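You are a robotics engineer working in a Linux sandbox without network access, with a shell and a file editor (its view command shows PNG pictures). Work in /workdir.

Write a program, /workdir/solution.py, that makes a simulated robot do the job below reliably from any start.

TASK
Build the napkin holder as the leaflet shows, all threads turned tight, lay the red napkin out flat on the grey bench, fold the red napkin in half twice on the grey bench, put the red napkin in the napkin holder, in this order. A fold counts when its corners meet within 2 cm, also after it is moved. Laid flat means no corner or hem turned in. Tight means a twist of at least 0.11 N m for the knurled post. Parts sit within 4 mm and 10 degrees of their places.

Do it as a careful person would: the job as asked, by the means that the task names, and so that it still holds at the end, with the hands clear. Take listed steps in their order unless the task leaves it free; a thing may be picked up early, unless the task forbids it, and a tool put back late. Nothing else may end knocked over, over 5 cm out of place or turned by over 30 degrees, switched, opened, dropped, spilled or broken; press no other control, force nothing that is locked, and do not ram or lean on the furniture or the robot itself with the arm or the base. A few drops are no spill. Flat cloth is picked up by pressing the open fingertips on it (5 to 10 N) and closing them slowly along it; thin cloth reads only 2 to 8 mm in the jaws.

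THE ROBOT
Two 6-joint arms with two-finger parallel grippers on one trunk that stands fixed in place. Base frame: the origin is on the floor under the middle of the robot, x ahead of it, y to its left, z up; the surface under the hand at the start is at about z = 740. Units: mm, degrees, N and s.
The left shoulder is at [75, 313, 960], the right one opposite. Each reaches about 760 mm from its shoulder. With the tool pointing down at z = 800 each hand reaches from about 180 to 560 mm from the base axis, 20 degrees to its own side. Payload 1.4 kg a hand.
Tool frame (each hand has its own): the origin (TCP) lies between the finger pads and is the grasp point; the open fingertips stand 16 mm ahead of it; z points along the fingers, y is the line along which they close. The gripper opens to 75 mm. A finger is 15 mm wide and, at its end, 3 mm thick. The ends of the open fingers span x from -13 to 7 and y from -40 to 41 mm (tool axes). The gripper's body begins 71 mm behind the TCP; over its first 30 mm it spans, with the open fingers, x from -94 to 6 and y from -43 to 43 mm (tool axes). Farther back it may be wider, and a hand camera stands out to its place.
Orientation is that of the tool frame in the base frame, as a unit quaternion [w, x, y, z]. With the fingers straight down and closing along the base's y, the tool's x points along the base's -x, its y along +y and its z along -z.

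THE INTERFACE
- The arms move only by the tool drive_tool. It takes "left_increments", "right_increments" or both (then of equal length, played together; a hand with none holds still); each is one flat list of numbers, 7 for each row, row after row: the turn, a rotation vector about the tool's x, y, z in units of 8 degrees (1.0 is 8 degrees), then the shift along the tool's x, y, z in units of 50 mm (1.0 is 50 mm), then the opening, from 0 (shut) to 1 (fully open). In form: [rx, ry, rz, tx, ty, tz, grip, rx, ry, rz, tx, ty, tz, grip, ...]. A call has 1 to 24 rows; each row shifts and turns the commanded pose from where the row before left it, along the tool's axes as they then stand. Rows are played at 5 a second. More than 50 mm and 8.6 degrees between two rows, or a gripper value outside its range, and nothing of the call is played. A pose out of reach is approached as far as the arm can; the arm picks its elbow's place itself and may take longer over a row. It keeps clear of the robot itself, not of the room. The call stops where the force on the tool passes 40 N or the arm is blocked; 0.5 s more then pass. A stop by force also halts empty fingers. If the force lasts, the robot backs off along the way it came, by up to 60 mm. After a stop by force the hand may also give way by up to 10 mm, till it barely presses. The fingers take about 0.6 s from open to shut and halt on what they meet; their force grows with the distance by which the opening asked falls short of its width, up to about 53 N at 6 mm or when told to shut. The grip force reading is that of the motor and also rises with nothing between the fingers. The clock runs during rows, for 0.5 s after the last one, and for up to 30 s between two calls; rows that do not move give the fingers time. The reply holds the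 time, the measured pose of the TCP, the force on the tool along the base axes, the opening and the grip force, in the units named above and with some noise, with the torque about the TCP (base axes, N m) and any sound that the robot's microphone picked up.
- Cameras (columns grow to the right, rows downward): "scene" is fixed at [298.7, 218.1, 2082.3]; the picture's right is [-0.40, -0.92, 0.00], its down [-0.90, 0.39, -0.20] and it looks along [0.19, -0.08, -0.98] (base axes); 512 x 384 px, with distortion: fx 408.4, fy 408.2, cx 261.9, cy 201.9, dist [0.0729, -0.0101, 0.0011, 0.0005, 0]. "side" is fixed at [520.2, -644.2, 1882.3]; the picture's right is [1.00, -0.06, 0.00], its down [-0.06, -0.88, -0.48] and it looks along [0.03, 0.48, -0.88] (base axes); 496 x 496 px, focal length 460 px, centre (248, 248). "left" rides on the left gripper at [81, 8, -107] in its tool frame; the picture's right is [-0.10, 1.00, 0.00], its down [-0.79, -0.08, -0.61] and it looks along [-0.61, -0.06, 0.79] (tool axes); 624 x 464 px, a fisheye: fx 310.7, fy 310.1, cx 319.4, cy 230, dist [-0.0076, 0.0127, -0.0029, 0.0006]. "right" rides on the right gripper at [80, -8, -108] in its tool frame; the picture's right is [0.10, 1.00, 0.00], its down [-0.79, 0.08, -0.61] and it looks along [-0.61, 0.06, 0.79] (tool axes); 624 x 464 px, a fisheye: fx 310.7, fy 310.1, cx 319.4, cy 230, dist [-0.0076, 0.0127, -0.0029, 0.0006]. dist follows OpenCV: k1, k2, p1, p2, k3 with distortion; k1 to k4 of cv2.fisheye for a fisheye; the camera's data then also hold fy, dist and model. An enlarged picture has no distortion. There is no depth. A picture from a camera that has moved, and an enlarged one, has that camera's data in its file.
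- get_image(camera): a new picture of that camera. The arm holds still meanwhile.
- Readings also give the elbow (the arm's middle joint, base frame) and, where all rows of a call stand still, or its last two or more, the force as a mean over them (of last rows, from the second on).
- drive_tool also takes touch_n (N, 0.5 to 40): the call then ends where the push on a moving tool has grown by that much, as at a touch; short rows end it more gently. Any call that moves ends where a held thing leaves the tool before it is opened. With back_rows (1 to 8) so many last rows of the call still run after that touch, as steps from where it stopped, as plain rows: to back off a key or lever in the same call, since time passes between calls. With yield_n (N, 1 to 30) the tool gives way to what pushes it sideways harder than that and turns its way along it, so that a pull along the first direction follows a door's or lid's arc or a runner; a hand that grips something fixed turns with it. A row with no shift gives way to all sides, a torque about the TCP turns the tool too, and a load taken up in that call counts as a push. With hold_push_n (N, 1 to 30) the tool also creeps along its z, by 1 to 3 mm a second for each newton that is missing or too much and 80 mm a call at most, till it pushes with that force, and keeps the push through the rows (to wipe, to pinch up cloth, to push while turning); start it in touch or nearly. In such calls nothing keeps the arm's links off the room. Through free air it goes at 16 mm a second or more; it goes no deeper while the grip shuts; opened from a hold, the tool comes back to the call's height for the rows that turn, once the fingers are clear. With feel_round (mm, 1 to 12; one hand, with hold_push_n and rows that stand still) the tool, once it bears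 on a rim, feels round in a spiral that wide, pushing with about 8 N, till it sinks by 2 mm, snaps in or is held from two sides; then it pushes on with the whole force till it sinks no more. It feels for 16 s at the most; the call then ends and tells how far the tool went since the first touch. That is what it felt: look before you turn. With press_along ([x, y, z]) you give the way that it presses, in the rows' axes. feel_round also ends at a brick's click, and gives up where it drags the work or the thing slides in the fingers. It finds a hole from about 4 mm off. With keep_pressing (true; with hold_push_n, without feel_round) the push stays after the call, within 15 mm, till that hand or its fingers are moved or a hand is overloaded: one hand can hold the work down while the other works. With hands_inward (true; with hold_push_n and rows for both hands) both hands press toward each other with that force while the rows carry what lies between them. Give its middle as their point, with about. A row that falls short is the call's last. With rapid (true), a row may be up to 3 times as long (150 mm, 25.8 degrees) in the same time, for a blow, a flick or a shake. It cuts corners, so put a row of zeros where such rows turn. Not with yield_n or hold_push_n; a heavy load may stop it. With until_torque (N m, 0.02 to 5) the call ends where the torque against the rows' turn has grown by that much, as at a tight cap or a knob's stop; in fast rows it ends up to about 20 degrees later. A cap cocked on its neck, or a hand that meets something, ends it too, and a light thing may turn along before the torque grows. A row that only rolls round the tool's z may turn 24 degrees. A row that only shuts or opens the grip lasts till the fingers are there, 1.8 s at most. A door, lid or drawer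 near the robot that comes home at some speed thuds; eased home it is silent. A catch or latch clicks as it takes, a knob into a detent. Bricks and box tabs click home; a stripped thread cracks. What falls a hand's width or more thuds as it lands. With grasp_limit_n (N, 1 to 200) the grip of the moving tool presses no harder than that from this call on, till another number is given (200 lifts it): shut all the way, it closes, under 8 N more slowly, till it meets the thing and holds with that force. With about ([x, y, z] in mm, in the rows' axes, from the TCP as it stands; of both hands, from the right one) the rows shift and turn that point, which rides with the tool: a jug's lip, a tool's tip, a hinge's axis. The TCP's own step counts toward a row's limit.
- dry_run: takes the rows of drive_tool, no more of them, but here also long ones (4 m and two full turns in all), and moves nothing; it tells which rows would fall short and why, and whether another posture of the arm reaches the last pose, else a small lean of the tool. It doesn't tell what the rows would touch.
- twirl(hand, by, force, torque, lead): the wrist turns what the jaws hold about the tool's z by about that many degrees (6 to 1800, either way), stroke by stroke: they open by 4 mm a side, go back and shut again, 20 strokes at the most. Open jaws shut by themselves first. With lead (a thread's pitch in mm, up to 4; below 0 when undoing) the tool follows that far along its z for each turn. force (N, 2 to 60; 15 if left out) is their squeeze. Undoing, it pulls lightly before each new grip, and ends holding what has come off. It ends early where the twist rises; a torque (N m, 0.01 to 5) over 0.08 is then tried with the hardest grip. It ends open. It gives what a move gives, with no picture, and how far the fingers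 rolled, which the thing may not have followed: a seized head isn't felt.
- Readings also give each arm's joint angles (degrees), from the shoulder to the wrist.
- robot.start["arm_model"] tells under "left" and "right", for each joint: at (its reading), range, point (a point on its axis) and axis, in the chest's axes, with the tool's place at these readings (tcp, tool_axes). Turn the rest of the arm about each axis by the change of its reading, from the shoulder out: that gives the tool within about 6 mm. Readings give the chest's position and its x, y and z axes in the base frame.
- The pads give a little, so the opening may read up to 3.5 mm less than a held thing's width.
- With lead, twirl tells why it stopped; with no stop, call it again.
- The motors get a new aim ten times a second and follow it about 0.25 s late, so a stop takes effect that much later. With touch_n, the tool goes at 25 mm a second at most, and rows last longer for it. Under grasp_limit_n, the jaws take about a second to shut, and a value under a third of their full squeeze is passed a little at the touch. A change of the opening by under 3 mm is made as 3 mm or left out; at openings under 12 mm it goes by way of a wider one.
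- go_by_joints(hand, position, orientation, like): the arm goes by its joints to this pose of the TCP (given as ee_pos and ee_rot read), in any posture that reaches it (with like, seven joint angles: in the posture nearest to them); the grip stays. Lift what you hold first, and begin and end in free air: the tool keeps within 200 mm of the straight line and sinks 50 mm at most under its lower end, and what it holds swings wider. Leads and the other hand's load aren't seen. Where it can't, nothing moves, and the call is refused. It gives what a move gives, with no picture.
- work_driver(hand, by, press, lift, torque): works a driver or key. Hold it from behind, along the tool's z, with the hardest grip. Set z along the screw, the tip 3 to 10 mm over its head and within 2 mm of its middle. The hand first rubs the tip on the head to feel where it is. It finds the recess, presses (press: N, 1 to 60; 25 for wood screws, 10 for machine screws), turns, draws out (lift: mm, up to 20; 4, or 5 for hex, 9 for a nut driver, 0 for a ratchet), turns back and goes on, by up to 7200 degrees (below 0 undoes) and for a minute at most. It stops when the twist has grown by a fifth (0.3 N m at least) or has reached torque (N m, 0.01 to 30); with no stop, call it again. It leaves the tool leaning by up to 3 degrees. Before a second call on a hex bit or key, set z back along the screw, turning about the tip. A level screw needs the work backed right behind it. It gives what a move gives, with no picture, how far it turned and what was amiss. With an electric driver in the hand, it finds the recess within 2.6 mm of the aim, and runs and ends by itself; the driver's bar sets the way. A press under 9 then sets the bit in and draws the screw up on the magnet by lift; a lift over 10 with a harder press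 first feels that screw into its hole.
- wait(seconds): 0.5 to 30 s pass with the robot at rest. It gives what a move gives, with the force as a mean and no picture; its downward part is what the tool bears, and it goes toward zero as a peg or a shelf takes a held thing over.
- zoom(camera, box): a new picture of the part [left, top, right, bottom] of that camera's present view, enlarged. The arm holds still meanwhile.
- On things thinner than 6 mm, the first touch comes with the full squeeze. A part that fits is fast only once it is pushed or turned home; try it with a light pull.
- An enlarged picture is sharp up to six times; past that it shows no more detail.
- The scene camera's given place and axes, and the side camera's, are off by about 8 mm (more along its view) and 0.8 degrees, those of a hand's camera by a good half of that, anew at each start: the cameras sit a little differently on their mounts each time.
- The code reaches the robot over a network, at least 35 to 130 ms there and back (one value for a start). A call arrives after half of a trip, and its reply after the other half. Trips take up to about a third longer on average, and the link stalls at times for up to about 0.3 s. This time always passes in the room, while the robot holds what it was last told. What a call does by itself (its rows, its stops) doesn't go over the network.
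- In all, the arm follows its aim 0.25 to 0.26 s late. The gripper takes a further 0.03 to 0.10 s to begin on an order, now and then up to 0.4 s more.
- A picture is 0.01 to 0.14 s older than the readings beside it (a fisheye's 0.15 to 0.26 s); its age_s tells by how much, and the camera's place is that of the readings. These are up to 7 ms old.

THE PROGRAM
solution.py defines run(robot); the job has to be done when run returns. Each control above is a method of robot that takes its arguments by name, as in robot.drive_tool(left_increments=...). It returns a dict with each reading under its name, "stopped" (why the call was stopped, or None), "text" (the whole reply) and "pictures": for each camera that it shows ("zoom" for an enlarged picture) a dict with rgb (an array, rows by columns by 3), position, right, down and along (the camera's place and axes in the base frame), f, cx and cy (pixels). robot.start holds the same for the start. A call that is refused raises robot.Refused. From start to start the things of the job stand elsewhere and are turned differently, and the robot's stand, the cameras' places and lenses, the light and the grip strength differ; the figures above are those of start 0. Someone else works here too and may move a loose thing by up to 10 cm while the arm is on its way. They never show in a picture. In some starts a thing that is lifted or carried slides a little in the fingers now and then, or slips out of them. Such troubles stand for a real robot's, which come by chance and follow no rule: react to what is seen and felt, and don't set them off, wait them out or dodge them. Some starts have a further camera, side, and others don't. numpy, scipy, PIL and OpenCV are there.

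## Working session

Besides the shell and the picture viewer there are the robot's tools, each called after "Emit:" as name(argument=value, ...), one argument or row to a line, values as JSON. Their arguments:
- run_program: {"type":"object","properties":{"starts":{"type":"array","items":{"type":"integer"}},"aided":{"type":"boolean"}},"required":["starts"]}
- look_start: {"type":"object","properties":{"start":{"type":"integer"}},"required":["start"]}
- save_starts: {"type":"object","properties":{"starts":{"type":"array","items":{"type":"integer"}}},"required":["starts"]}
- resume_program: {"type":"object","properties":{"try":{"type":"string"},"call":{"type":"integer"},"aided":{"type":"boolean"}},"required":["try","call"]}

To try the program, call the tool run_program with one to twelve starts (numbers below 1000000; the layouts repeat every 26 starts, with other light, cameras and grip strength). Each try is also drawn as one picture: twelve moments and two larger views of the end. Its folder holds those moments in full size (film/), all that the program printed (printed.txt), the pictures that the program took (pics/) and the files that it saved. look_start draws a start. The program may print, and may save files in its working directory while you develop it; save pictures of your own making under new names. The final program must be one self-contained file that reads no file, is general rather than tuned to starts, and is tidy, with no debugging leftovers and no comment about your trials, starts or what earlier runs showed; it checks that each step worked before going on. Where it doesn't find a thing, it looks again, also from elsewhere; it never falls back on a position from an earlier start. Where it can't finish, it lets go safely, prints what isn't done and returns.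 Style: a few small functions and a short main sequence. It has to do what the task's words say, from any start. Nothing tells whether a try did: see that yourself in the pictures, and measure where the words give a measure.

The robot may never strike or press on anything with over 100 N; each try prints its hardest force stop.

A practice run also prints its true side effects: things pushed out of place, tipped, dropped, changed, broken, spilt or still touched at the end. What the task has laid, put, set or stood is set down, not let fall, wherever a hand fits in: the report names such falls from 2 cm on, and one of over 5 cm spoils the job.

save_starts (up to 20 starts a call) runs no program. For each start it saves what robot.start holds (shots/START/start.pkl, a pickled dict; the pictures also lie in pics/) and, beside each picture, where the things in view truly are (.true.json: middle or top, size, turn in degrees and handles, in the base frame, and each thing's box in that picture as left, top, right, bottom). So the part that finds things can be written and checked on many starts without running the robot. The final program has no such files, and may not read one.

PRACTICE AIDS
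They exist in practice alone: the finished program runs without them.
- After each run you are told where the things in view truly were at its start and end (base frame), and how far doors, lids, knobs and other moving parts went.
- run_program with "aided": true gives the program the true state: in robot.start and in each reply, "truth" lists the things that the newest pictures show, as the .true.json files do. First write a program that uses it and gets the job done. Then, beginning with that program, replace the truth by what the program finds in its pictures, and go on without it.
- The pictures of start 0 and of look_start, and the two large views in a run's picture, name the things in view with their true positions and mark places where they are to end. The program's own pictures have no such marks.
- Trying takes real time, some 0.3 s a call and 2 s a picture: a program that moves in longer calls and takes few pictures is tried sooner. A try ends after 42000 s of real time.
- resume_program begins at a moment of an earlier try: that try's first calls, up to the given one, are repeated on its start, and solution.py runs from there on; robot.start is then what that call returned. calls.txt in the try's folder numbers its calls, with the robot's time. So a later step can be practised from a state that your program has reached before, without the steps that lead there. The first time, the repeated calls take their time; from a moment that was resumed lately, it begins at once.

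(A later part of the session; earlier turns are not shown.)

```bash
cd /workdir; wc -l src/*.py tests/t1.py tests/batch1.py tests/cloth_common.py; cat src/h_handling.py
```

```text
   235 src/a_geometry.py
   165 src/a_vision.py
    65 src/a_zshapes.py
   191 src/b_robot.py
   181 src/c_plan.py
   205 src/d_survey.py
   326 src/e_parts.py
   634 src/f_assemble.py
   122 src/g_cloth.py
   285 src/h_handling.py
   128 src/i_napkin.py
    55 tests/t1.py
    42 tests/batch1.py
    62 tests/cloth_common.py
  2696 total


# ---------------------------------------------------------------- carrying the napkin
# Pinches hold the ends of a ridge. A ridge's pose has y along the ridge and x toward the cloth that trails.

PINCH_OPENING, PRE_LIFT = 42.0, 32.0
PLEAT, JAM = 1.1, 4.5  # closer jaws hold no pleat, and wider ones have jammed on a pleat with a flat top
LEANS = np.arange(0, 101, 2.5)
# Balls on the forearm, the wrist and the tool, which the robot keeps from those of its other arm.
GUARDS = [np.array([(215, 0, 45, 45)]), np.array([(72, 0, -82, 33), (70, 0, -52, 31), (4, 0, -10, 48)]),
          np.array([(-92, -33, -74, 12), (-92, 0, -74, 12), (-92, 33, -74, 12), (-2, 0, -15, 33), (-44, 0, -153, 33), (92, 0, -121, 10)])]

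# Where a ridge goes as the hanging cloth is pulled out: back and up from its last place, and the fingers' lean toward the cloth.
# It waits at the hang, goes through the swing at a stop per row, and slowly through the touchdown. Then the jaws open by `parting`.
# `rise` gives the shares of the way to the hang that are gone at half height, at full height, and later.
Pull = collections.namedtuple("Pull", "hang swing touchdown parting rise", defaults=[(0.2, 0.4, 0.7)])
HEM_PULL = Pull([(359, 355, 40), (359, 335, 40)], [(231, 297, 36), (124, 202, 25), (39, 91, 12)], [(-10, 44, 7), (-20, 29, 5), (-10, 10, 3), (0, 2, 0)], 55)
ROUGH_PULL = Pull([(352, 372, 0), (352, 352, 0)], [(241, 345, 0), (137, 280, -8), (59, 147, -16), (16, 52, -20)], [(0, 13, -20)], 55)
FOLD_PULL = Pull([(245, 208, 22), (245, 188, 22)], [(165, 168, 22), (100, 100, 24), (58, 46, 27)], [(28, 17, 30), (0, 10, 30)], 18)
STOW_PULL = Pull([(168, 200, 20), (168, 165, 20)], [(106, 145, 20), (57, 88, 18), (26, 42, 16)], [(10, 17, 15), (0, 10, 15)], 18, (0.05, 0.15, 0.6))


def within_reach(hand, tools, most=14.0, slack=5.0):
    """The tool poses, leaning outward about the fingertips as far as the reach needs, by `most` from one to the next."""
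    tips = tools[:, :3, 3] + tools[:, :3, :3] @ FINGERTIPS
    axes = unit(np.cross((tips - shoulder(hand.side)) * [1, 1, 0], Z))

    def leant(leans):
        turns = Rotation.from_rotvec((axes * leans[..., None]).reshape(-1, 3), degrees=True).as_matrix()
        out = np.tile(tools, (len(leans), 1, 1, 1))
        out[..., :3, :3] = turns.reshape(len(leans), -1, 3, 3) @ tools[:, :3, :3]
        out[..., :3, 3] = tips - out[..., :3, :3] @ FINGERTIPS
        return out

    room = hand.slack(leant(LEANS[:, None]))
    need = LEANS[np.argmax(room >= np.minimum(slack, room.max(0)), 0)]
    order = np.arange(len(need))
    return leant((need - most * np.abs(order[:, None] - order)).max(1)[None])[0], need


def hands_apart(rig, lefts, rights):
    """The least gap between the two arms, over pairs of tool poses: in truth, and as the robot reckons it from its motors."""
    gaps = []
    for tools in zip(lefts, rights):
        a, b = (arm_balls(hand, tool, PINCH_OPENING) for hand, tool in zip(rig.hands, tools))
        guards = [np.concatenate([*map(place_balls, arm_frames(hand.side, hand.joints(tool))[1:], GUARDS)]) for hand, tool in zip(rig.hands, tools)]
        gaps += [ball_gap(a[a[:, 3] > 7], b[b[:, 3] > 7]), ball_gap(*guards)]
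    return min(gaps)


def sweep(rig, stops, step=30.0, **options):
    """Move hands together through poses, given as equally long lists."""
    paths = {hand: [] for hand in stops}
    last = {hand: hand.aim for hand in stops}
    for goals in zip(*stops.values()):
        count = max(len(hand.line(goal, step, last[hand])) for hand, goal in zip(stops, goals))
        for hand, goal in zip(stops, goals):
            paths[hand] += [(blend(last[hand], goal, (i + 1) / count), hand.opening) for i in range(count)]
            last[hand] = goal
    return rig.drive(paths, **options)


def bench_room(room, points, overhang=0.0):
    """How far points of the bench top are from its edges and from the things on it."""
    edges = (BENCH_SIZE / 2 + overhang - np.abs(carry(inv(room.bench), points)[..., :2])).min(-1)
    things = room.clutter + [Block(room.holder, (HOLDER_HALF, HOLDER_HALF, 99)), Block(room.board, (*BOARD_HALF, 99))]
    return np.min([edges] + [block.distance(points) for block in things], 0)


def free_place(room, size, yaw, wanted, overhang=0.0):
    """A place for a rectangle of cloth, clear of other things and near a wanted point."""
    spots = carry(turn(Z, yaw), box(*(np.linspace(-s / 2, s / 2, 11) for s in size), (0,)))
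    middles = box(np.arange(300, 620, 10), np.arange(-200, 240, 10), (CLOTH_Z,))
    margins = bench_room(room, middles[:, None] + spots, overhang).min(1)
    scores = np.minimum(margins, 18 + margins / 10) - norm((middles[:, :2] - wanted) * [0.15, 0.05])
    return flat_pose(*middles[scores.argmax(), :2], yaw, CLOTH_Z)


# `skew` is that of the cloth there, to the ridge. An exact pinch is aimed by the hand's camera, and an even one has to draw in both sides alike.
# A late one waits till the other hand has raised a ridge, since a lower layer that lies flat is not drawn in with the upper.
Pinch = collections.namedtuple("Pinch", "place closing cost skew exact even opening late press pace edge leans", defaults=(0.0, 0.0, True, False, PINCH_OPENING, False, 12.0, 5.0, False, (0, 10, 20, 27, 38)))


class Carry:
    """A way for the hands to take the napkin by a ridge and bring that through `stops`. `pinches` gives the choices for each of its ends."""

    def __init__(self, room, pinches, inward, widest=0.0):
        self.room, self.grips, self.cost = room, {}, np.inf
        places = np.array([choices[0].place for choices in pinches])
        if len(places) == 2:
            inward = square_to(places[1] - places[0]) * np.sign(square_to(places[1] - places[0]) @ inward)
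        self.start = flat_pose(*places.mean(0), heading(inward), CLOTH_Z)
        self.span = self.width = norm(places[-1] - places[0])
        self.widest = max(widest, self.span) * (len(places) - 1)
        self.pinches = {np.sign(square_to(inward) @ (choices[0].place - places.mean(0))): choices for choices in pinches}
        self.shifts = dict.fromkeys(room.rig.hands, 0.0)

    def tools(self, hand, sign, pinch, grip, span):
        righting = swivel(Z, -pinch.skew * np.clip(np.arange(len(self.stops) - 1) / 2, 0, 1))
        tools, leans = within_reach(hand, moved(self.stops[1:] @ shift(y=sign * span / 2) @ righting @ grip, self.shifts[hand]))
        return np.r_[[self.start @ shift(y=sign * self.span / 2) @ grip], tools], leans

    def ways(self, hand, sign, most=9):
        """The cheapest ways in which a hand can carry one end: (cost, tool poses, pinch, grip)."""
        found = []
        options = [(pinch.cost + (lean / 13) ** 2, pinch, flat_pose(*pinch.place, heading(pinch.closing), CLOTH_Z + abs(lean) / 10) @ turn(X, lean) @ turn(Z, yaw) @ DOWN @ pose(-FINGERTIPS))
                   for pinch in self.pinches[sign] for lean in {*pinch.leans, *np.negative(pinch.leans)} for yaw in (90, -90)]
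        crowding = [max(0, 280 - self.span) * max(0, 0.45 + sign * tool[:3, 2] @ self.start[:3, 1]) / 4 for _, _, tool in options]
        for (cost, pinch, tool), more in sorted(zip(options, crowding), key=lambda option: option[0][0] + option[1]):
            cost += more * abs(sign)
            if len(found) < most and hand.slack(tool) > 2.5:
                grip = inv(self.start @ shift(y=sign * self.span / 2)) @ tool
                tools, leans = (np.concatenate(part) for part in zip(*[self.tools(hand, sign, pinch, grip, span) for span in {self.span, self.widest}]))
                margin = hand.slack(tools).min()
                if margin > 1:
                    margin = min(margin, self.room.clearance(hand, moved(tools, 8 * Z), PINCH_OPENING, other=False).min())
                if margin > 1:
                    found.append((cost + leans.max() / 6 + leans[-1] / 4 + 2 * max(0, 5 - margin), tools, pinch, grip))
        return found

    def plan(self, hand=None):
        """Choose the grips, for both hands or for the given one; the cost stays infinite where there are none."""
        hands = [hand] if hand else self.room.rig.hands
        signs = [0] if hand else [hand.side * np.sign(self.stops[:, 1, 1].sum()) for hand in hands]
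        for ways in sorted(itertools.product(*map(self.ways, hands, signs)), key=lambda ways: sum(way[0] for way in ways)):
            cost = sum(way[0] for way in ways)
            if cost < self.cost and len(ways) == 2:
                gap = hands_apart(self.room.rig, ways[0][1], ways[1][1])
                cost += np.inf if gap < 6 else max(0, 20 - gap) / 3
            if cost < self.cost:
                self.cost, self.grips = cost, {hand: (sign, *way[2:]) for hand, sign, way in zip(hands, signs, ways)}
        return self

    def paths(self, first, last=None):
        return {hand: self.tools(hand, *grip, self.width)[0][first:last] for hand, grip in self.grips.items()}


class Drape(Carry):
    """Pinch the napkin, lift it till it hangs, and pull it out on the bench. As the jaws open, the trailing finger stands still."""

    def __init__(self, room, pinches, inward, end, pull, widest=0.0):
        super().__init__(room, pinches, inward, widest)
        self.end, self.pull = end, pull
        back, height, lean = pull.hang[0]
        lift = [blend(self.start, end @ shift(back), share) @ shift(z=z) @ turn(Y, -share * lean)
                for share, z in zip((0, 0, *pull.rise, 1), (0, 50, 0.55 * height, *[height + 25] * 3))]
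        lay = [end @ shift(x, 0, z) @ turn(Y, -lean) for x, z, lean in pull.hang + pull.swing + pull.touchdown]
        self.stops = np.array(lift + lay + [lay[-1] @ shift(-pull.parting / 2, 0, z) for z in (0, 50)])

    def held(self):
        return all(hand.width > PLEAT for hand in self.grips)

    def play(self, cloth):
        rig, landing = self.room.rig, 8 + len(self.pull.swing)
        self.shifts = pinch_up(self.room, cloth, {hand: (path[0], self.grips[hand][1]) for hand, path in self.paths(0, 1).items()})
        print("   lift", sweep(rig, self.paths(1, 6), 40), [hand.width for hand in self.grips])
        if self.widest > self.span and self.held():
            self.stretch()
        sweep(rig, self.paths(6, 7))
        rig.update(rig.robot.wait(seconds=1.0))
        watch_hang(self)
        sweep(rig, self.paths(7, 8), 15)
        print("   pull", rig.drive({hand: [(tool, 0) for tool in path] for hand, path in self.paths(8, landing).items()}, rapid=True))
        print("   down", sweep(rig, self.paths(landing, -2), 14), [hand.width for hand in self.grips])
        watch_down(self)
        parting = self.pull.parting
        shares = np.linspace(0, 1, 2 + parting // 15)[1:]
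        rig.drive({hand: [(blend(*path[:2], share), share * parting) for share in shares] + [(blend(*path[1:], share), parting) for share in (0, 0.4, 1)]
                   for hand, path in self.paths(-3).items()})

    def stretch(self):
        """Move the hands apart till the soft arms begin to lag, as the cloth between them comes taut."""
        left, right = self.room.rig.hands
        lags = [norm(at(left.aim) - at(right.aim)) - norm(at(left.pose) - at(right.pose))]
        while self.width < self.widest and self.held() and lags[-1] < min(lags) + 7:
            self.width = min(self.width + 12, self.widest)
            sweep(self.room.rig, self.paths(5, 6))
            lags.append(norm(at(left.aim) - at(right.aim)) - norm(at(left.pose) - at(right.pose)))
        self.width -= max(0, lags[-1] - min(lags) - 5)
        print("   stretch", round(self.span), round(self.width), np.round(lags), left.width, right.width)


class Slide(Carry):
    """Press a fingertip of each hand on the napkin, and turn and shift it on the bench."""

    def __init__(self, room, start, end, spot):
        spots = carry(start, np.outer((1, -1), (*spot, 0)))[:, :2]
        super().__init__(room, [[Pinch(spot, way) for way in start[:2, :2].T] for spot in spots], start[:2, 0])
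        self.stops = np.array([blend(self.start, end @ inv(start) @ self.start, share) for share in np.linspace(0, 1, 19)])

    def play(self, cloth):
        rig, paths = self.room.rig, self.paths(0)
        for hand, path in paths.items():
            travel(self.room, hand, moved(path[0], 45 * Z), 0)
        sweep(rig, {hand: [moved(path[0], 6 * Z)] for hand, path in paths.items()}, 20)
        rig.settle({hand: moved(path[0], 6 * Z) for hand, path in paths.items()}, 2.0, 1)
        steps = [(0, 3, 0), (0, 0, 0), (0, 0, 2), (0, 0, 4), *((i, 0, 6) for i in range(len(self.stops))), (-1, 0, 6)]
        rig.drive({hand: [(hand.pushing(moved(path[i], rise * Z), -force * Z, FINGERTIPS), 0) for i, rise, force in steps] for hand, path in paths.items()})
        sweep(rig, {hand: [moved(hand.pose, rise * Z) for rise in (0, 10, 50)] for hand in paths}, 20)


def watch_hang(drape):
    pass


def watch_down(drape):
    pass


def drawn_to(pinch, width):
    """Where the hand stands at an opening; at an edge the inner finger stands still while the outer one pushes the hem to it."""
    return np.r_[pinch.closing, 0] * pinch.edge * -max(width, 4) / 2


def pinch_up(room, cloth, targets):
    """Pinch a pleat with each hand at its (tool pose, pinch); returns by how much the hands' own cameras corrected these."""
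    for hand, (tool, pinch) in targets.items():
        travel(room, hand, backed(moved(tool, drawn_to(pinch, pinch.opening)), 45 + 25 * pinch.late), pinch.opening)
    shifts = take_pleats(room.rig, cloth, {hand: target for hand, target in targets.items() if not target[1].late})
    if len(shifts) == 1 < len(targets):
        sweep(room.rig, {hand: [moved(hand.aim, PRE_LIFT * Z)] for hand in shifts}, 15)
        shifts.update(take_pleats(room.rig, cloth, {hand: target for hand, target in targets.items() if target[1].late}))
    if len(shifts) < len(targets):
        let_go(room.rig, dict.fromkeys(targets, PINCH_OPENING), 60)
        raise Mishap("a pinch did not take")
    return shifts


def take_pleats(rig, cloth, targets):
    """Pinch, and pinch anew where the jaws are empty, jammed, or off the middle that they are to hold; returns the corrections of all hands, or of none."""
    shifts, drawn = {hand: np.zeros(3) for hand in targets}, dict.fromkeys(targets, 0.0)
    for tilt in (1.5, 3.0, 0.0, 1.5):
        tools = {hand: moved(tool @ pose(FINGERTIPS) @ turn(X, tilt * np.sign(tool[:2, 1] @ pinch.closing) * (not pinch.even and not pinch.edge)) @ pose(-FINGERTIPS), 4 * Z + drawn_to(pinch, hand.opening))
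                 for hand, (tool, pinch) in targets.items()}
        sweep(rig, {hand: [moved(tool, shifts[hand])] for hand, tool in tools.items()}, 20)
        rig.settle({hand: moved(tool, shifts[hand]) for hand, tool in tools.items()}, 2.0, 1)
        for hand, (tool, pinch) in targets.items():
            if pinch.late and not drawn[hand]:
                miss = off_middle(hand, cloth, pinch, 5)
                print("   before", hand.name, round(miss, 1))
                shifts[hand] = np.r_[pinch.closing, 0] * (carry(hand.pose - tool, FINGERTIPS)[:2] @ pinch.closing - miss)
            elif pinch.exact and not drawn[hand]:
                shifts[hand] = seen_shift(hand, cloth, pinch.place, shifts[hand])
        if any(hand.slack(moved(tool, shifts[hand])) < 0 for hand, tool in tools.items()):
            break
        rig.settle({hand: moved(tool, shifts[hand]) for hand, tool in tools.items()}, 1.3, 3)
        openings = {hand: hand.opening for hand in targets}
        press_and_close(rig, {hand: pinch for hand, (_, pinch) in targets.items()})
        print("   pinched", tilt, [(hand.name, hand.width) for hand in tools])
        for hand, (_, pinch) in list(targets.items()):
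            miss = 0.0
            if pinch.even and hand.width > PLEAT:
                drawn[hand] += (openings[hand] - 14) / 2
                miss, openings[hand] = off_middle(hand, cloth, pinch, drawn[hand] + 5), 32
                shifts[hand] = shifts[hand] - np.r_[miss * pinch.closing, 0]
                print("   after", hand.name, round(miss, 1))
            if hand.width > PLEAT and (not pinch.even or abs(miss) < 5.5 and hand.width < JAM):
                shifts[hand] = shifts[hand] + np.r_[miss * pinch.closing, 0]
                del targets[hand], openings[hand]
        if not targets:
            return shifts
        let_go(rig, openings, 6)
    return {}


def press_and_close(rig, pinches):
    """Press the open fingertips on the cloth and close them slowly, with a jiggle that keeps the joints from sticking."""
    rests = {hand: moved(hand.aim, -6 * Z - drawn_to(pinch, hand.opening)) for hand, pinch in pinches.items()}

    def pressed(hand, width, share=1.0, jiggle=0.0):
        return hand.pushing(moved(rests[hand], drawn_to(pinches[hand], width)), -share * pinches[hand].press * Z, FINGERTIPS) @ shift(jiggle), width

    rig.drive({hand: [pressed(hand, hand.opening, share) for share in (0, 0.3, 0.6, 1, 1)] for hand in pinches})
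    if rig.drive({hand: [pressed(hand, width, 1, 0.6 * (i % 2)) for i, width in enumerate([*np.arange(hand.opening, 11, -pinch.pace)[1:], 0, 0])]
                  for hand, pinch in pinches.items()}):
        rig.drive({hand: [pressed(hand, hand.width)] * 2 + [pressed(hand, 0)] * 3 for hand in pinches})
    sweep(rig, {hand: [rest] for hand, rest in rests.items()}, 15)
    for _ in range(8):
        if any(hand.squeeze < 25 and hand.width > PLEAT for hand in pinches):
            rig.update(rig.robot.wait(seconds=0.7))


def let_go(rig, openings, height):
    rig.drive({hand: [(backed(hand.aim, by), width) for by, width in ((6, hand.opening), (6, opening), (6, opening), (height, opening))]
               for hand, opening in openings.items()})
```

```bash
cd /workdir; cat src/i_napkin.py; cat tests/t1.py
```

```text
# ---------------------------------------------------------------- spreading and folding the napkin

HEM_INSET = 7.0 + PINCH_OPENING / 2  # from the held hem to the middle of a pinch
SIDE_INSET = 11.0
FOLD_KINDS = ((28, 70, True, 7, 6), (14, 52))


def tip_pinches(cloth, tip, inward, neat):
    """The ways to pinch at a tip of the outline, for a ridge that has the cloth on its inward side."""
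    pinches = []
    if tip.true > 0.4:
        hem, side = sorted(tip.ways, key=lambda way: way @ inward)
        skew = wrap(heading(side) - heading(inward))
        pinches += [Pinch(tip.place + SIDE_INSET * hem + HEM_INSET * side, turn(Z, by)[:2, :2] @ side, abs(by) / 2, skew) for by in (0, 12, -12)]
    spots = tip.place + box(range(-50, 51, 3), range(-50, 51, 3), (0,))[:, :2]
    for by in () if neat else (0, 30, -30, 60, -60, 90):
        closing = turn(Z, by)[:2, :2] @ inward
        depth = np.minimum(*(cloth.read(cloth.depth, spots + s * PINCH_OPENING / 2 * closing) for s in (1, -1)))
        misses = norm(spots - tip.place) + 50 * np.maximum(0, 10 - depth)
        pinches.append(Pinch(spots[misses.argmin()], closing, abs(by) / 8 + misses.min() / 4, exact=False))
    return sorted(pinches, key=lambda pinch: pinch.cost)


def holds(room, cloth):
    """Pairs of tips by which to lift the napkin, with their promise: true corners, a hem between them, and a wide span."""
    for a, b in itertools.combinations(cloth.tips, 2):
        span, along = norm(b.place - a.place), unit(b.place - a.place)
        inward = square_to(along) * np.sign((cloth.centre - a.place) @ square_to(along))
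        beyond = ((a.place - cloth.outline) @ inward).max()
        hem = max(tip.true * (max(tip.ways @ way) > 0.97) for tip, way in ((a, along), (b, -along))) * (beyond < 20)
        if 150 < span < NAPKIN + 25:
            offsets = cloth.plan.points[..., :2] - a.place
            hem += max(0, cloth.squareness(np.abs(offsets @ inward - 30) < 40, along)) / 2
            yield 100 * (a.true + b.true) + 70 * hem + 0.4 * span - 0.7 * beyond - 0.3 * (a.angle + b.angle) + 10 * room.whims(()), a, b, inward


def plan_spread(room, cloth, may_finish):
    """The most promising lift. Held by two true corners, the napkin is pulled toward the robot and should come to lie flat.
    Else it is pulled away, which leaves the corners that hung lowest near at hand."""
    yaw, depth = heading(room.bench[:, 0]), NAPKIN - HEM_INSET - PINCH_OPENING / 2
    toward = free_place(room, (NAPKIN, NAPKIN), yaw, (410, 20)) @ shift(NAPKIN / 2 - depth)
    away = free_place(room, (depth, NAPKIN + 50), yaw + 180, (440, 30)) @ shift(-depth / 2)
    best = (-np.inf, None)
    for promise, a, b, inward in sorted(holds(room, cloth), key=lambda hold: -hold[0])[:40]:
        for neat in (True, False)[not (may_finish and min(a.true, b.true) > 0.4 and inward[0] > 0):]:
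            if promise + 100 * neat - 15 > best[0]:
                pinches = [tip_pinches(cloth, tip, inward, neat) for tip in (a, b)]
                way = (inward, toward, HEM_PULL) if neat else (-inward * np.sign(inward[0]), away, ROUGH_PULL)
                drape = Drape(room, pinches, *way, NAPKIN + 5).plan()
                print("   hold", a.place.round(), b.place.round(), round(a.true, 1), round(b.true, 1), round(promise), round(heading(inward)), neat, drape.cost)
                best = max(best, (promise + 100 * neat - drape.cost, drape), key=lambda choice: choice[0])
    for tip in sorted(cloth.tips, key=lambda tip: tip.angle - 100 * tip.true + 10 * room.whims(())):
        for hand in room.rig.hands if best[1] is None else ():
            drape = Drape(room, [tip_pinches(cloth, tip, unit(cloth.centre - tip.place), False)], -X[:2], away, ROUGH_PULL).plan(hand)
            best = max(best, (-drape.cost, drape), key=lambda choice: choice[0])
    require(best[1], "no part of the napkin is within reach")
    return best[1]


def flat_corners(cloth):
    """The four corners, in turn, if the napkin lies flat with no corner or hem turned in."""
    corners = np.array([tip.place for tip in cloth.tips if tip.true > 0.3])
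    if len(corners) == 4 and cloth.share > 0.95:
        hems = np.linspace(corners, np.roll(corners, 1, 0), 24)
        if norm(hems[-1] - hems[0]).min() > NAPKIN - 22 and norm(hems[..., None, :] - cloth.outline).min(-1).max() < 12:
            return corners
    return None


def middle_pinch(cloth, middle, inward, inset, opening=PINCH_OPENING, late=False, press=12.0, pace=5.0):
    """The pinch just inside an edge that is equally far from both its ends."""
    along, steps = square_to(inward) * np.sign(square_to(inward)[0]), np.arange(-230, 231)
    covered = cloth.read(cloth.mask, strip(middle, along, steps, np.arange(15, 45, 3)[:, None] * inward)).mean(1)
    line = middle + along * (covered @ steps / covered.sum()) + np.arange(-15, 60)[:, None] * inward
    return Pinch(line[np.argmax(cloth.read(cloth.depth, line) >= inset)], along, exact=not late, even=True, opening=opening, late=late, press=press, pace=pace)


def fold_drape(room, pinches):
    """Lift the napkin by its middle line, so that the halves hang side by side, and pull them out together."""
    span = norm(pinches[0].place - pinches[1].place)
    middle = free_place(room, (NAPKIN / 2, span + 50), heading(room.bench[:, 0]), (390, 0))
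    return Drape(room, [[pinch] for pinch in pinches], middle[:2, 0], middle @ shift(PINCH_OPENING / 2 - NAPKIN / 4), FOLD_PULL).plan()


def plan_fold(room, cloth, opened=None):
    """The first fold, or the second if `opened` is the direction in which the open edge lies."""
    (frame, size), second = cloth.rectangle(), opened is not None
    across = 0 if second else np.abs(frame[1, :2]).argmax()
    way = frame[:2, across] * (np.sign(frame[:2, across] @ opened) if second else 1)
    kinds = FOLD_KINDS if second else [(SIDE_INSET,)] * 2
    return fold_drape(room, [middle_pinch(cloth, at(frame)[:2] + s * size[across] / 2 * way, -s * way, *kind) for s, kind in zip((1, -1), kinds)])


def plan_turn(room, cloth):
    """Turn the once folded napkin on the bench, so that both hands reach the middle of its long edges."""
    start = cloth.rectangle()[0]
    start = flat_pose(*at(start)[:2], heading(start[:, 0] * np.sign(start[0, 0])), CLOTH_Z)
    best = (np.inf, None)
    for by in (60, -60, 75, -75, 90, -90):
        end = free_place(room, (NAPKIN / 2, NAPKIN), heading(room.bench[:, 0]) + by, (400, 20), 45)
        fold = fold_drape(room, [Pinch(carry(end, (x, 0, 0))[:2], end[:2, 1]) for x in (NAPKIN / 4 - 28, 14 - NAPKIN / 4)])
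        slide = Slide(room, start, end, (np.sign(by) * 55, 100)).plan()
        slide.opened = end[:2, 0]
        print("   turn", by, at(end), slide.cost, fold.cost)
        best = min(best, (slide.cost / 2 + fold.cost + 2 * room.whims(()), slide), key=lambda choice: choice[0])
    require(best[1], "the folded napkin cannot be turned")
    return best[1]


def edge_pinches(cloth, inward):
    """At both ends of the second fold, a pinch with one finger on the bench and one on the napkin, which makes the fold stand up between them."""
    frame = cloth.rectangle()[0]
    inward = max([*frame[:2, :2].T, *-frame[:2, :2].T], key=lambda way: way @ inward)
    lines = [cloth.centre + aside * square_to(inward) - np.arange(140)[::-1, None] * inward for aside in (76, -76)]
    return [Pinch(line[np.argmax(cloth.read(cloth.depth, line) > 0)] + 17 * inward, -inward, exact=False, opening=66, press=7, pace=6) for line in lines]


def plan_stow(room, pinches):
    """Lift the folded napkin by its second fold, and pull it out in the holder."""
    ends = [room.holder @ turn(Z, yaw + by) @ shift(-58, 0, HOLDER_TOP + 2) for yaw in (0, 90, 180, 270) for by in (0, 12, -12)]
    best = (np.inf, None)
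    for end in ends:
        if end[0, 0] > 0.5:
            drape = Drape(room, [[pinch] for pinch in pinches], -pinches[0].closing, end, STOW_PULL).plan()
            best = min(best, (drape.cost + abs(wrap(4 * heading(end[:, 0]) - 4 * heading(room.holder[:, 0]))) / 16, drape), key=lambda choice: choice[0])
    return best[1]
VARS = [dict(first=26), dict(first=0)]
def first_t(run):
    import re
    return int(re.search(r'checkpoint t_\d+: call (\d+)', open(f'/workdir/runs/{run}/log.txt').read())[1])
def edge_view(room, h, name):
    v = h.picture(); z = room.rig.zoom(v, carry(h.pose, box((0, -35), (-58, 58), (-35, 50)))); keep(z, name)
def phase(cloth, pinch):
    steps = np.arange(-75, 75); aside = np.arange(0, 16, 2)[:, None] * square_to(pinch.closing) * np.sign(square_to(pinch.closing) @ (cloth.centre - pinch.place))
    return wave_shift(stripe_wave(cloth.read(cloth.red, strip(pinch.place, pinch.closing, steps, aside)), steps))
def plan_fold2(room, c, opened, insets=(16, 14), leans=((50,), (20, 27, 38))):
    frame, size = c.rectangle(); way = frame[:2, 0] * np.sign(frame[:2, 0] @ opened)
    ps = [middle_pinch(c, at(frame)[:2] + s * size[0] / 2 * way, -s * way, i, 74, False, 7, 6)._replace(leans=l) for s, i, l in zip((1, -1), insets, leans)]
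    ph = np.array([phase(c, p) for p in ps]); print('   phases', ph)
    return fold_drape(room, [p._replace(place=p.place + (f - ph.mean()) * p.closing) for p, f in zip(ps, ph)])
def state(d, frame):
    d.room.rig.robot.get_image(camera='scene'); tc = tcs(d.room); p = carry(inv(frame), tc)
    return f'{pair_gaps(tc)[-1]:3d} x' + ' '.join('%4.0f' % v for v in p[:, 0]) + ' y' + ' '.join('%4.0f' % v for v in np.abs(p[:, 1])) + ' z' + ' '.join('%3.0f' % v for v in p[:, 2]) + f' {[h.width for h in d.room.rig.hands]}'
def draw(rig, rests, ends, press=7, pace=6):
    pressed = lambda h, w, share=1.0, jig=0.0: (h.pushing(rests[h], -share * press * Z, FINGERTIPS) @ shift(jig), w)
    rig.drive({h: [pressed(h, h.opening, s) for s in (0, 0.3, 0.6, 1, 1)] for h in rests})
    if rig.drive({h: [pressed(h, max(w, ends[h]), 1, 0.6 * (i % 2)) for i, w in enumerate([*np.arange(h.opening, 11, -pace)[1:], 0, 0])] for h in rests}):
        rig.drive({h: [pressed(h, h.width)] * 2 + [pressed(h, ends[h])] * 3 for h in rests})
    sweep(rig, {h: [r] for h, r in rests.items()}, 15)
    for _ in range(8):
        if any(h.squeeze < 25 and h.width > PLEAT and not ends[h] for h in rests): rig.update(rig.robot.wait(seconds=0.7))
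def release_d(d):
    rig = d.room.rig; parting = 18; shares = (0.5, 1.0)
    e = rig.drive({hand: [(blend(*path[:2], share), share * parting) for share in shares] + [(blend(*path[1:], share), parting) for share in (0, 0.4, 1)] for hand, path in d.paths(-3).items()})
    if e: say('release', e[:80]); let_go(rig, dict.fromkeys(rig.hands, 30), 50)
@guard
def run(robot):
    src = f'090_start{start_no()}'
    room, _ = restore(robot, src, first_t(src)); relink(room); rig = room.rig; var = VARS[(run_no() - 116) // 2 % len(VARS)]; say(var)
    for h in rig.hands: h.squeeze = 0
    c = look(room, 't'); tag[0] = 'f2'
    d = plan_fold2(room, c, unit(c.tc.mean(0)[:2] - c.centre)); mark(c, d); say('start', state(d, d.start), round(d.cost))
    T = {hand: (path[0], d.grips[hand][1]) for hand, path in d.paths(0, 1).items()}; O = max(T, key=lambda h: T[h][1].leans[0]); C = rig.other(O)
    for h, (t, p) in T.items(): travel(room, h, backed(t, 45), p.opening)
    goal = lambda z: {h: moved(t, z * Z + d.shifts[h]) for h, (t, p) in T.items()}
    sweep(rig, {h: [g] for h, g in goal(4).items()}, 20); rig.settle(goal(4), 2.0, 1)
    for h, (t, p) in T.items(): d.shifts[h] = seen_shift(h, c, p.place, np.zeros(3))
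    rig.settle(goal(4), 1.3, 3); rests = {h: moved(h.aim, -6 * Z) for h in T}
    draw(rig, rests, {O: 26, C: var['first']}); say('draw1', state(d, d.start))
    if var['first']:
        rig.drive({h: [(moved(rests[h], z * Z), w) for z, w in ((8, 26), (14, 26), (14, 74), (14, 74), (14, 74), (8, 74))] for h in T})
    else:
        rig.drive({O: [(moved(rests[O], z * Z), w) for z, w in ((8, 26), (14, 26), (14, 74), (14, 74), (14, 74), (8, 74))], C: [(moved(rests[C], z * Z), 0) for z in (0, 0, 12, 24, 34, 34)]})
    say('open ', state(d, d.start)); edge_view(room, O, 'open')
    draw(rig, rests if var['first'] else {O: rests[O]}, {O: 0, C: 0}); say('draw2', state(d, d.start), [round(float(off_middle(h, c, p, 58)), 1) for h, (t, p) in T.items()]); edge_view(room, O, 'shut')
    if not var['first']: d.shifts[C] = d.shifts[C] + 22 * Z
    sweep(rig, d.paths(1, 7), 40); rig.update(rig.robot.wait(seconds=1.0)); sweep(rig, d.paths(7, 8), 15); landing = 8 + len(d.pull.swing)
    edge_view(room, O, 'hang'); say('hang ', state(d, d.end))
    rig.drive({hand: [(tool, 0) for tool in path] for hand, path in d.paths(8, landing).items()}, rapid=True); sweep(rig, d.paths(landing, -2), 14)
    edge_view(room, O, 'down'); say('down ', state(d, d.end)); release_d(d)
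    c = look(room, 'f2'); say('laid ', state(d, d.end))
```

```bash
cd /workdir; sed -i 's/leans=((50,), (20, 27, 38))/leans=((45, 40), (20, 27, 38))/' tests/t1.py; python3 build.py tests/cloth_common.py tests/t1.py; cat tests/cloth_common.py; cat dev/off1.py; ls runs | tail -3
```

```text
def loose_blocks(room):
    """dev: unassembled parts as obstacles, from the truth"""
    out = []
    for t in room.rig.robot.truth:
        if 'centre' in t and t['name'] in ('wire rail', 'name plate', 'knurled post'):
            half = {'wire rail': (5, 85, 72), 'name plate': (40, 5, 50), 'knurled post': (22, 22, 30)}[t['name']]
            out.append(Block(flat_pose(*(np.array(t['centre']) + room.off)[:2], t['yaw']), half))
    return out
def unbuilt(robot):
    room = surveyed(robot); park(room, *room.rig.hands); find_clutter(room); room.heap = []
    room.clutter += loose_blocks(room)
    return room
_zoom = Rig.zoom
def _zoom2(s, *a, **k):
    s.last_zoom = _zoom(s, *a, **k); return s.last_zoom
Rig.zoom = _zoom2
def look(room, name):
    c = find_napkin(room); z = room.rig.last_zoom
    z.truth = things(room.rig, 'red napkin'); z.grey = room.grey; z.off = room.off; keep(z, name); c.view = z; c.name = name
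    c.open = z.truth[0]['lies_open'] if z.truth else -1; c.tc = np.array(z.truth[0]['own_corners']) + room.off if z.truth else np.zeros((4, 3))
    checkpoint(room, name); clock(room, f'{name} open {c.open} share {c.share:.2f}')
    return c
def mark(c, d):
    p = [g[1].place for g in d.grips.values()]; c.view.marks = [(p[0], p[-1])] + [(g[1].place - 19 * g[1].closing, g[1].place + 19 * g[1].closing) for g in d.grips.values()]; keep(c.view, c.name)
    print('   plan', round(d.cost), [(h.name, at(t[0])[:2].round().tolist(), round(heading(t[0][:3, 0])), [round(float(np.degrees(np.arccos(-p[2, 2])))) for p in t[[0, 6, -1]]]) for h, t in {h: d.tools(h, *g, d.span)[0] for h, g in d.grips.items()}.items()], at(d.end).round())
def gaps(tc): return [round(float(norm(tc[a] - tc[b]))) for a, b in itertools.combinations(range(4), 2)]
def relink(room):
    for p in room.parts: p.kind = {'post': POST, 'rail': RAIL}.get(p.kind.name, PLATE); p.balls = p.kind.balls
tag = ['']
def snap(room, name, cams):
    for cam in cams:
        if cam == 'side' and cam not in room.rig.robot.start['pictures'] and not getattr(room, 'side', True): continue
        try: v = room.rig.picture(cam) if cam == 'side' else getattr(room.rig, cam).picture()
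        except Exception: continue
        v.truth = things(room.rig, 'red napkin'); v.off = room.off; v.hands = [(h.pose, h.width) for h in room.rig.hands]; keep(v, f'{tag[0]}_{name}_{cam}')
def offs(d, tc):
    """corners in the frame of the drape's end, rounded"""
    return carry(inv(d.end), tc).round().astype(int).tolist() if len(tc) else None
def tcs(room):
    t = things(room.rig, 'red napkin'); return np.array(t[0]['own_corners']) + room.off if t else np.zeros((0, 3))
def watch_hang(d):
    if tag[0][:1] in 'fs': snap(d.room, 'hang', ['side']); print('   hang', offs(d, tcs(d.room)))
def watch_down(d):
    if tag[0][:1] in 'fs': snap(d.room, 'down', ['side']); print('   down', offs(d, tcs(d.room)))
def pair_gaps(tc): return sorted(gaps(tc))
def folds(room, c, story):
    room.mishaps = 0; tag[0] = 'f1'
    d = plan_fold(room, c); mark(c, d); d.play(c)
    c = look(room, 'f1'); story.append(f'f1 {pair_gaps(c.tc)[:2]} {c.rectangle()[1].round()}'); print('   laid', offs(d, c.tc))
    return fold2(room, c, story)
def fold2(room, c, story):
    s = plan_turn(room, c); s.play(c)
    c = look(room, 't'); story.append(f't {pair_gaps(c.tc)[:2]}'); tag[0] = 'f2'
    d = plan_fold(room, c, s.opened); mark(c, d); d.width -= 4; d.play(c)
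    c = look(room, 'f2'); story.append(f'f2 {pair_gaps(c.tc)[-1]} {c.rectangle()[1].round()}'); print('   laid', offs(d, c.tc))
    return c
def stow_test(room, c, story, k, opened, into=None):
    tag[0] = f's{k}'; held = unit(c.tc.mean(0)[:2] - c.centre) * (1 if opened else -1)
    d = plan_stow(room, c, held, flat_pose(390, 0, 0, CLOTH_Z) if into is None else into); mark(c, d); d.play(c)
    c = look(room, f's{k}'); story.append(f'{"O" if opened else "C"} {pair_gaps(c.tc)[-1]} {c.rectangle()[1].round()}'); print('   laid', offs(d, c.tc))
    return c
def run_no(): return int(_os.getcwd().split('/')[-1].split('_')[0])
from vc import *
import lib
src=open('/workdir/tests/t1.py').read().split('@guard')[0]; exec(src,lib.__dict__)
for r,n in (('090_start2',106),('090_start3',109)):
    room=ck(r,n); room=room[0] if isinstance(room,tuple) else room; c=cl(r,'t_2')
    for L in (45,50,58):
        d=lib.plan_fold2(room,c,unit(c.tc.mean(0)-c.centre),leans=((L,),(20,27,38))); print(r,L,d.cost,[(h.name,round(heading(t[0][:3,0])),[round(float(np.degrees(np.arccos(-p[2,2])))) for p in t[[0,6,-1]]]) for h,t in d.paths(0).items()])
113_start2
114_start2
115_start3
```

Emit:
resume_program(
  try="090_start3",
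  call=109,
  aided=true,
)

```text
start 3: the program ran to its end; ended at 247 s after 45 calls; force stops 0; side effects: none; picture: runs/116_start3/film.png
truly, at the start (base frame, mm): napkin holder middle [508.0, -368.0, 752.0], turned 42.0 degrees; name plate middle [340.0, 391.0, 769.0], turned -103.0 degrees; wire rail middle [527.0, 383.0, 778.0], turned -103.0 degrees; knurled post middle [647.0, 407.0, 751.0], turned 43.0 degrees; wire rail middle [510.0, 315.0, 778.0], turned -103.0 degrees; knurled post middle [386.0, 378.0, 760.0], turned -58.0 degrees; red napkin middle [506.0, -6.0, 759.0], its own corners [[539.0, 16.0, 741.0], [593.0, -76.0, 742.0], [491.0, -103.0, 741.0], [377.0, 105.0, 741.0]], 24% lying open; grey bench top [648.0, -20.0, 740.0], turned -90.0 degrees; napkin holder top [508.0, -368.0, 752.0], turned 42.0 degrees; rail board middle [465.0, 361.0, 755.0], turned -103.0 degrees
truly, at the end (base frame, mm): napkin holder middle [508.0, -368.0, 752.0], turned 42.0 degrees; name plate middle [340.0, 391.0, 769.0], turned -103.0 degrees; wire rail middle [527.0, 383.0, 778.0], turned -103.0 degrees; knurled post middle [647.0, 407.0, 751.0], turned 43.0 degrees; wire rail middle [510.0, 315.0, 778.0], turned -103.0 degrees; knurled post middle [386.0, 378.0, 760.0], turned -58.0 degrees; red napkin middle [374.0, -2.0, 743.0], its own corners [[476.0, -91.0, 741.0], [452.0, -68.0, 741.0], [440.0, -100.0, 741.0], [458.0, -95.0, 741.0]], 28% lying open; grey bench top [648.0, -20.0, 740.0], turned -90.0 degrees; napkin holder top [508.0, -368.0, 752.0], turned 42.0 degrees; rail board middle [465.0, 361.0, 755.0], turned -103.0 degrees
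{'first': 26}
start 382 x 196 -181 -187  190 y  88   93   91   89 z -1  -1   4  -1 [0.0, 0.0] 16
draw1 336 x 172 -161 -164  163 y  88   90   90   89 z -1  -1   3   0 [24.5, 24.1]
open  338 x 172 -162 -166  164 y  87   90   89   88 z -1  -1   2   0 [74.1, 73.8]
draw2 283 x 150 -131 -134  134 y  87   93   94   89 z -1  -1   3  -1 [10.5, 3.1] [-1.1, 1.2]
hang   34 x 252  246  222  255 y  83   76   87   91 z 32  49  46  54 [10.5, 3.1]
down   37 x 153  129  117  134 y  93   70  101   98 z -1  -1  -1  -1 [10.5, 3.1]
laid   37 x 154  130  118  136 y  92   69  101   96 z -1  -1  -1  -1 [17.7, 18.4]
```

Emit:
resume_program(
  try="090_start2",
  call=106,
  aided=true,
)

```text
start 2: the program ran to its end; ended at 191 s after 2 calls; force stops 0; side effects: none; picture: runs/117_start2/film.png
truly, at the start (base frame, mm): napkin holder middle [501.0, -301.0, 752.0], turned -152.0 degrees; name plate middle [334.0, 392.0, 769.0], turned -69.0 degrees; wire rail middle [491.0, 491.0, 778.0], turned -69.0 degrees; knurled post middle [388.0, 492.0, 757.0], turned -115.0 degrees; wire rail middle [517.0, 426.0, 778.0], turned -69.0 degrees; knurled post middle [673.0, 387.0, 751.0], turned 4.0 degrees; red napkin middle [492.0, 147.0, 760.0], its own corners [[519.0, 202.0, 741.0], [597.0, 111.0, 741.0], [521.0, 47.0, 741.0], [347.0, 227.0, 741.0]], 24% lying open; grey bench top [648.0, 80.0, 740.0], turned -90.0 degrees; napkin holder top [501.0, -301.0, 752.0], turned -152.0 degrees; rail board middle [453.0, 439.0, 755.0], turned -69.0 degrees
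truly, at the end (base frame, mm): napkin holder middle [501.0, -301.0, 752.0], turned -152.0 degrees; name plate middle [334.0, 392.0, 769.0], turned -69.0 degrees; wire rail middle [491.0, 491.0, 778.0], turned -69.0 degrees; knurled post middle [388.0, 492.0, 757.0], turned -115.0 degrees; wire rail middle [517.0, 426.0, 778.0], turned -69.0 degrees; knurled post middle [673.0, 387.0, 751.0], turned 4.0 degrees; red napkin middle [441.0, 80.0, 741.0], its own corners [[356.0, 271.0, 741.0], [639.0, 24.0, 741.0], [638.0, 24.0, 742.0], [360.0, 269.0, 741.0]], 51% lying open; grey bench top [648.0, 80.0, 740.0], turned -90.0 degrees; napkin holder top [501.0, -301.0, 752.0], turned -152.0 degrees; rail board middle [453.0, 439.0, 755.0], turned -69.0 degrees
{'first': 26}
EXC IndexError('list index out of range') ['run:2624', 'run:2752', 'mark:2677']
```

```bash
cd /workdir; cd dev; cat pick.py | head -30; ls ../runs/116_start3 | head -30
```

```text
# pick.py RUN cols size start/name[:label] ...  -> a.png (name@ = plan view)
import sys,os
from vc import *
run,cols,size=sys.argv[1],int(sys.argv[2]),int(sys.argv[3])
tiles=[]
for it in sys.argv[4:]:
    it,_,lab=it.partition(':'); s,n=it.split('/'); r=f'{run}_start{s}'; tile=np.zeros((size,size,3),np.uint8)
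    if os.path.exists(f'/workdir/runs/{r}/{n.rstrip("@")}.png'):
        if n.endswith('@'):
            c=cl(r,n[:-1]); im=drawcloth(c,c.tc,1,28); n+=' %.2f'%c.open
        else: im=np.array(Image.open(f'/workdir/runs/{r}/{n}.png').convert('RGB'))
        k=size/max(*im.shape[:2],430*('@' in n)); im=cv2.resize(im,None,fx=k,fy=k,interpolation=cv2.INTER_AREA)[:size,:size]; tile[:im.shape[0],:im.shape[1]]=im
        cv2.putText(tile,f'{s} {n} {lab}',(2,size-5),0,.45,(255,255,0),1)
    tiles.append(tile)
while len(tiles)%cols: tiles.append(np.zeros((size,size,3),np.uint8))
save('/workdir/a.png',np.vstack([np.hstack(tiles[i:i+cols]) for i in range(0,len(tiles),cols)]))
calls.pkl
calls.txt
ck_111.pkl
ck_153.pkl
down.pk
down.png
f2.pk
f2.png
film
film.png
hang.pk
hang.png
log.txt
open.pk
open.png
pics
printed.txt
shut.pk
shut.png
solution.py
t.pk
t.png
```

```bash
cd /workdir/dev; rm -f ../a.png; ../py pick.py 116 3 420 3/open 3/shut 3/hang 3/down 3/f2 3/t@
```

```text
(no output)
```

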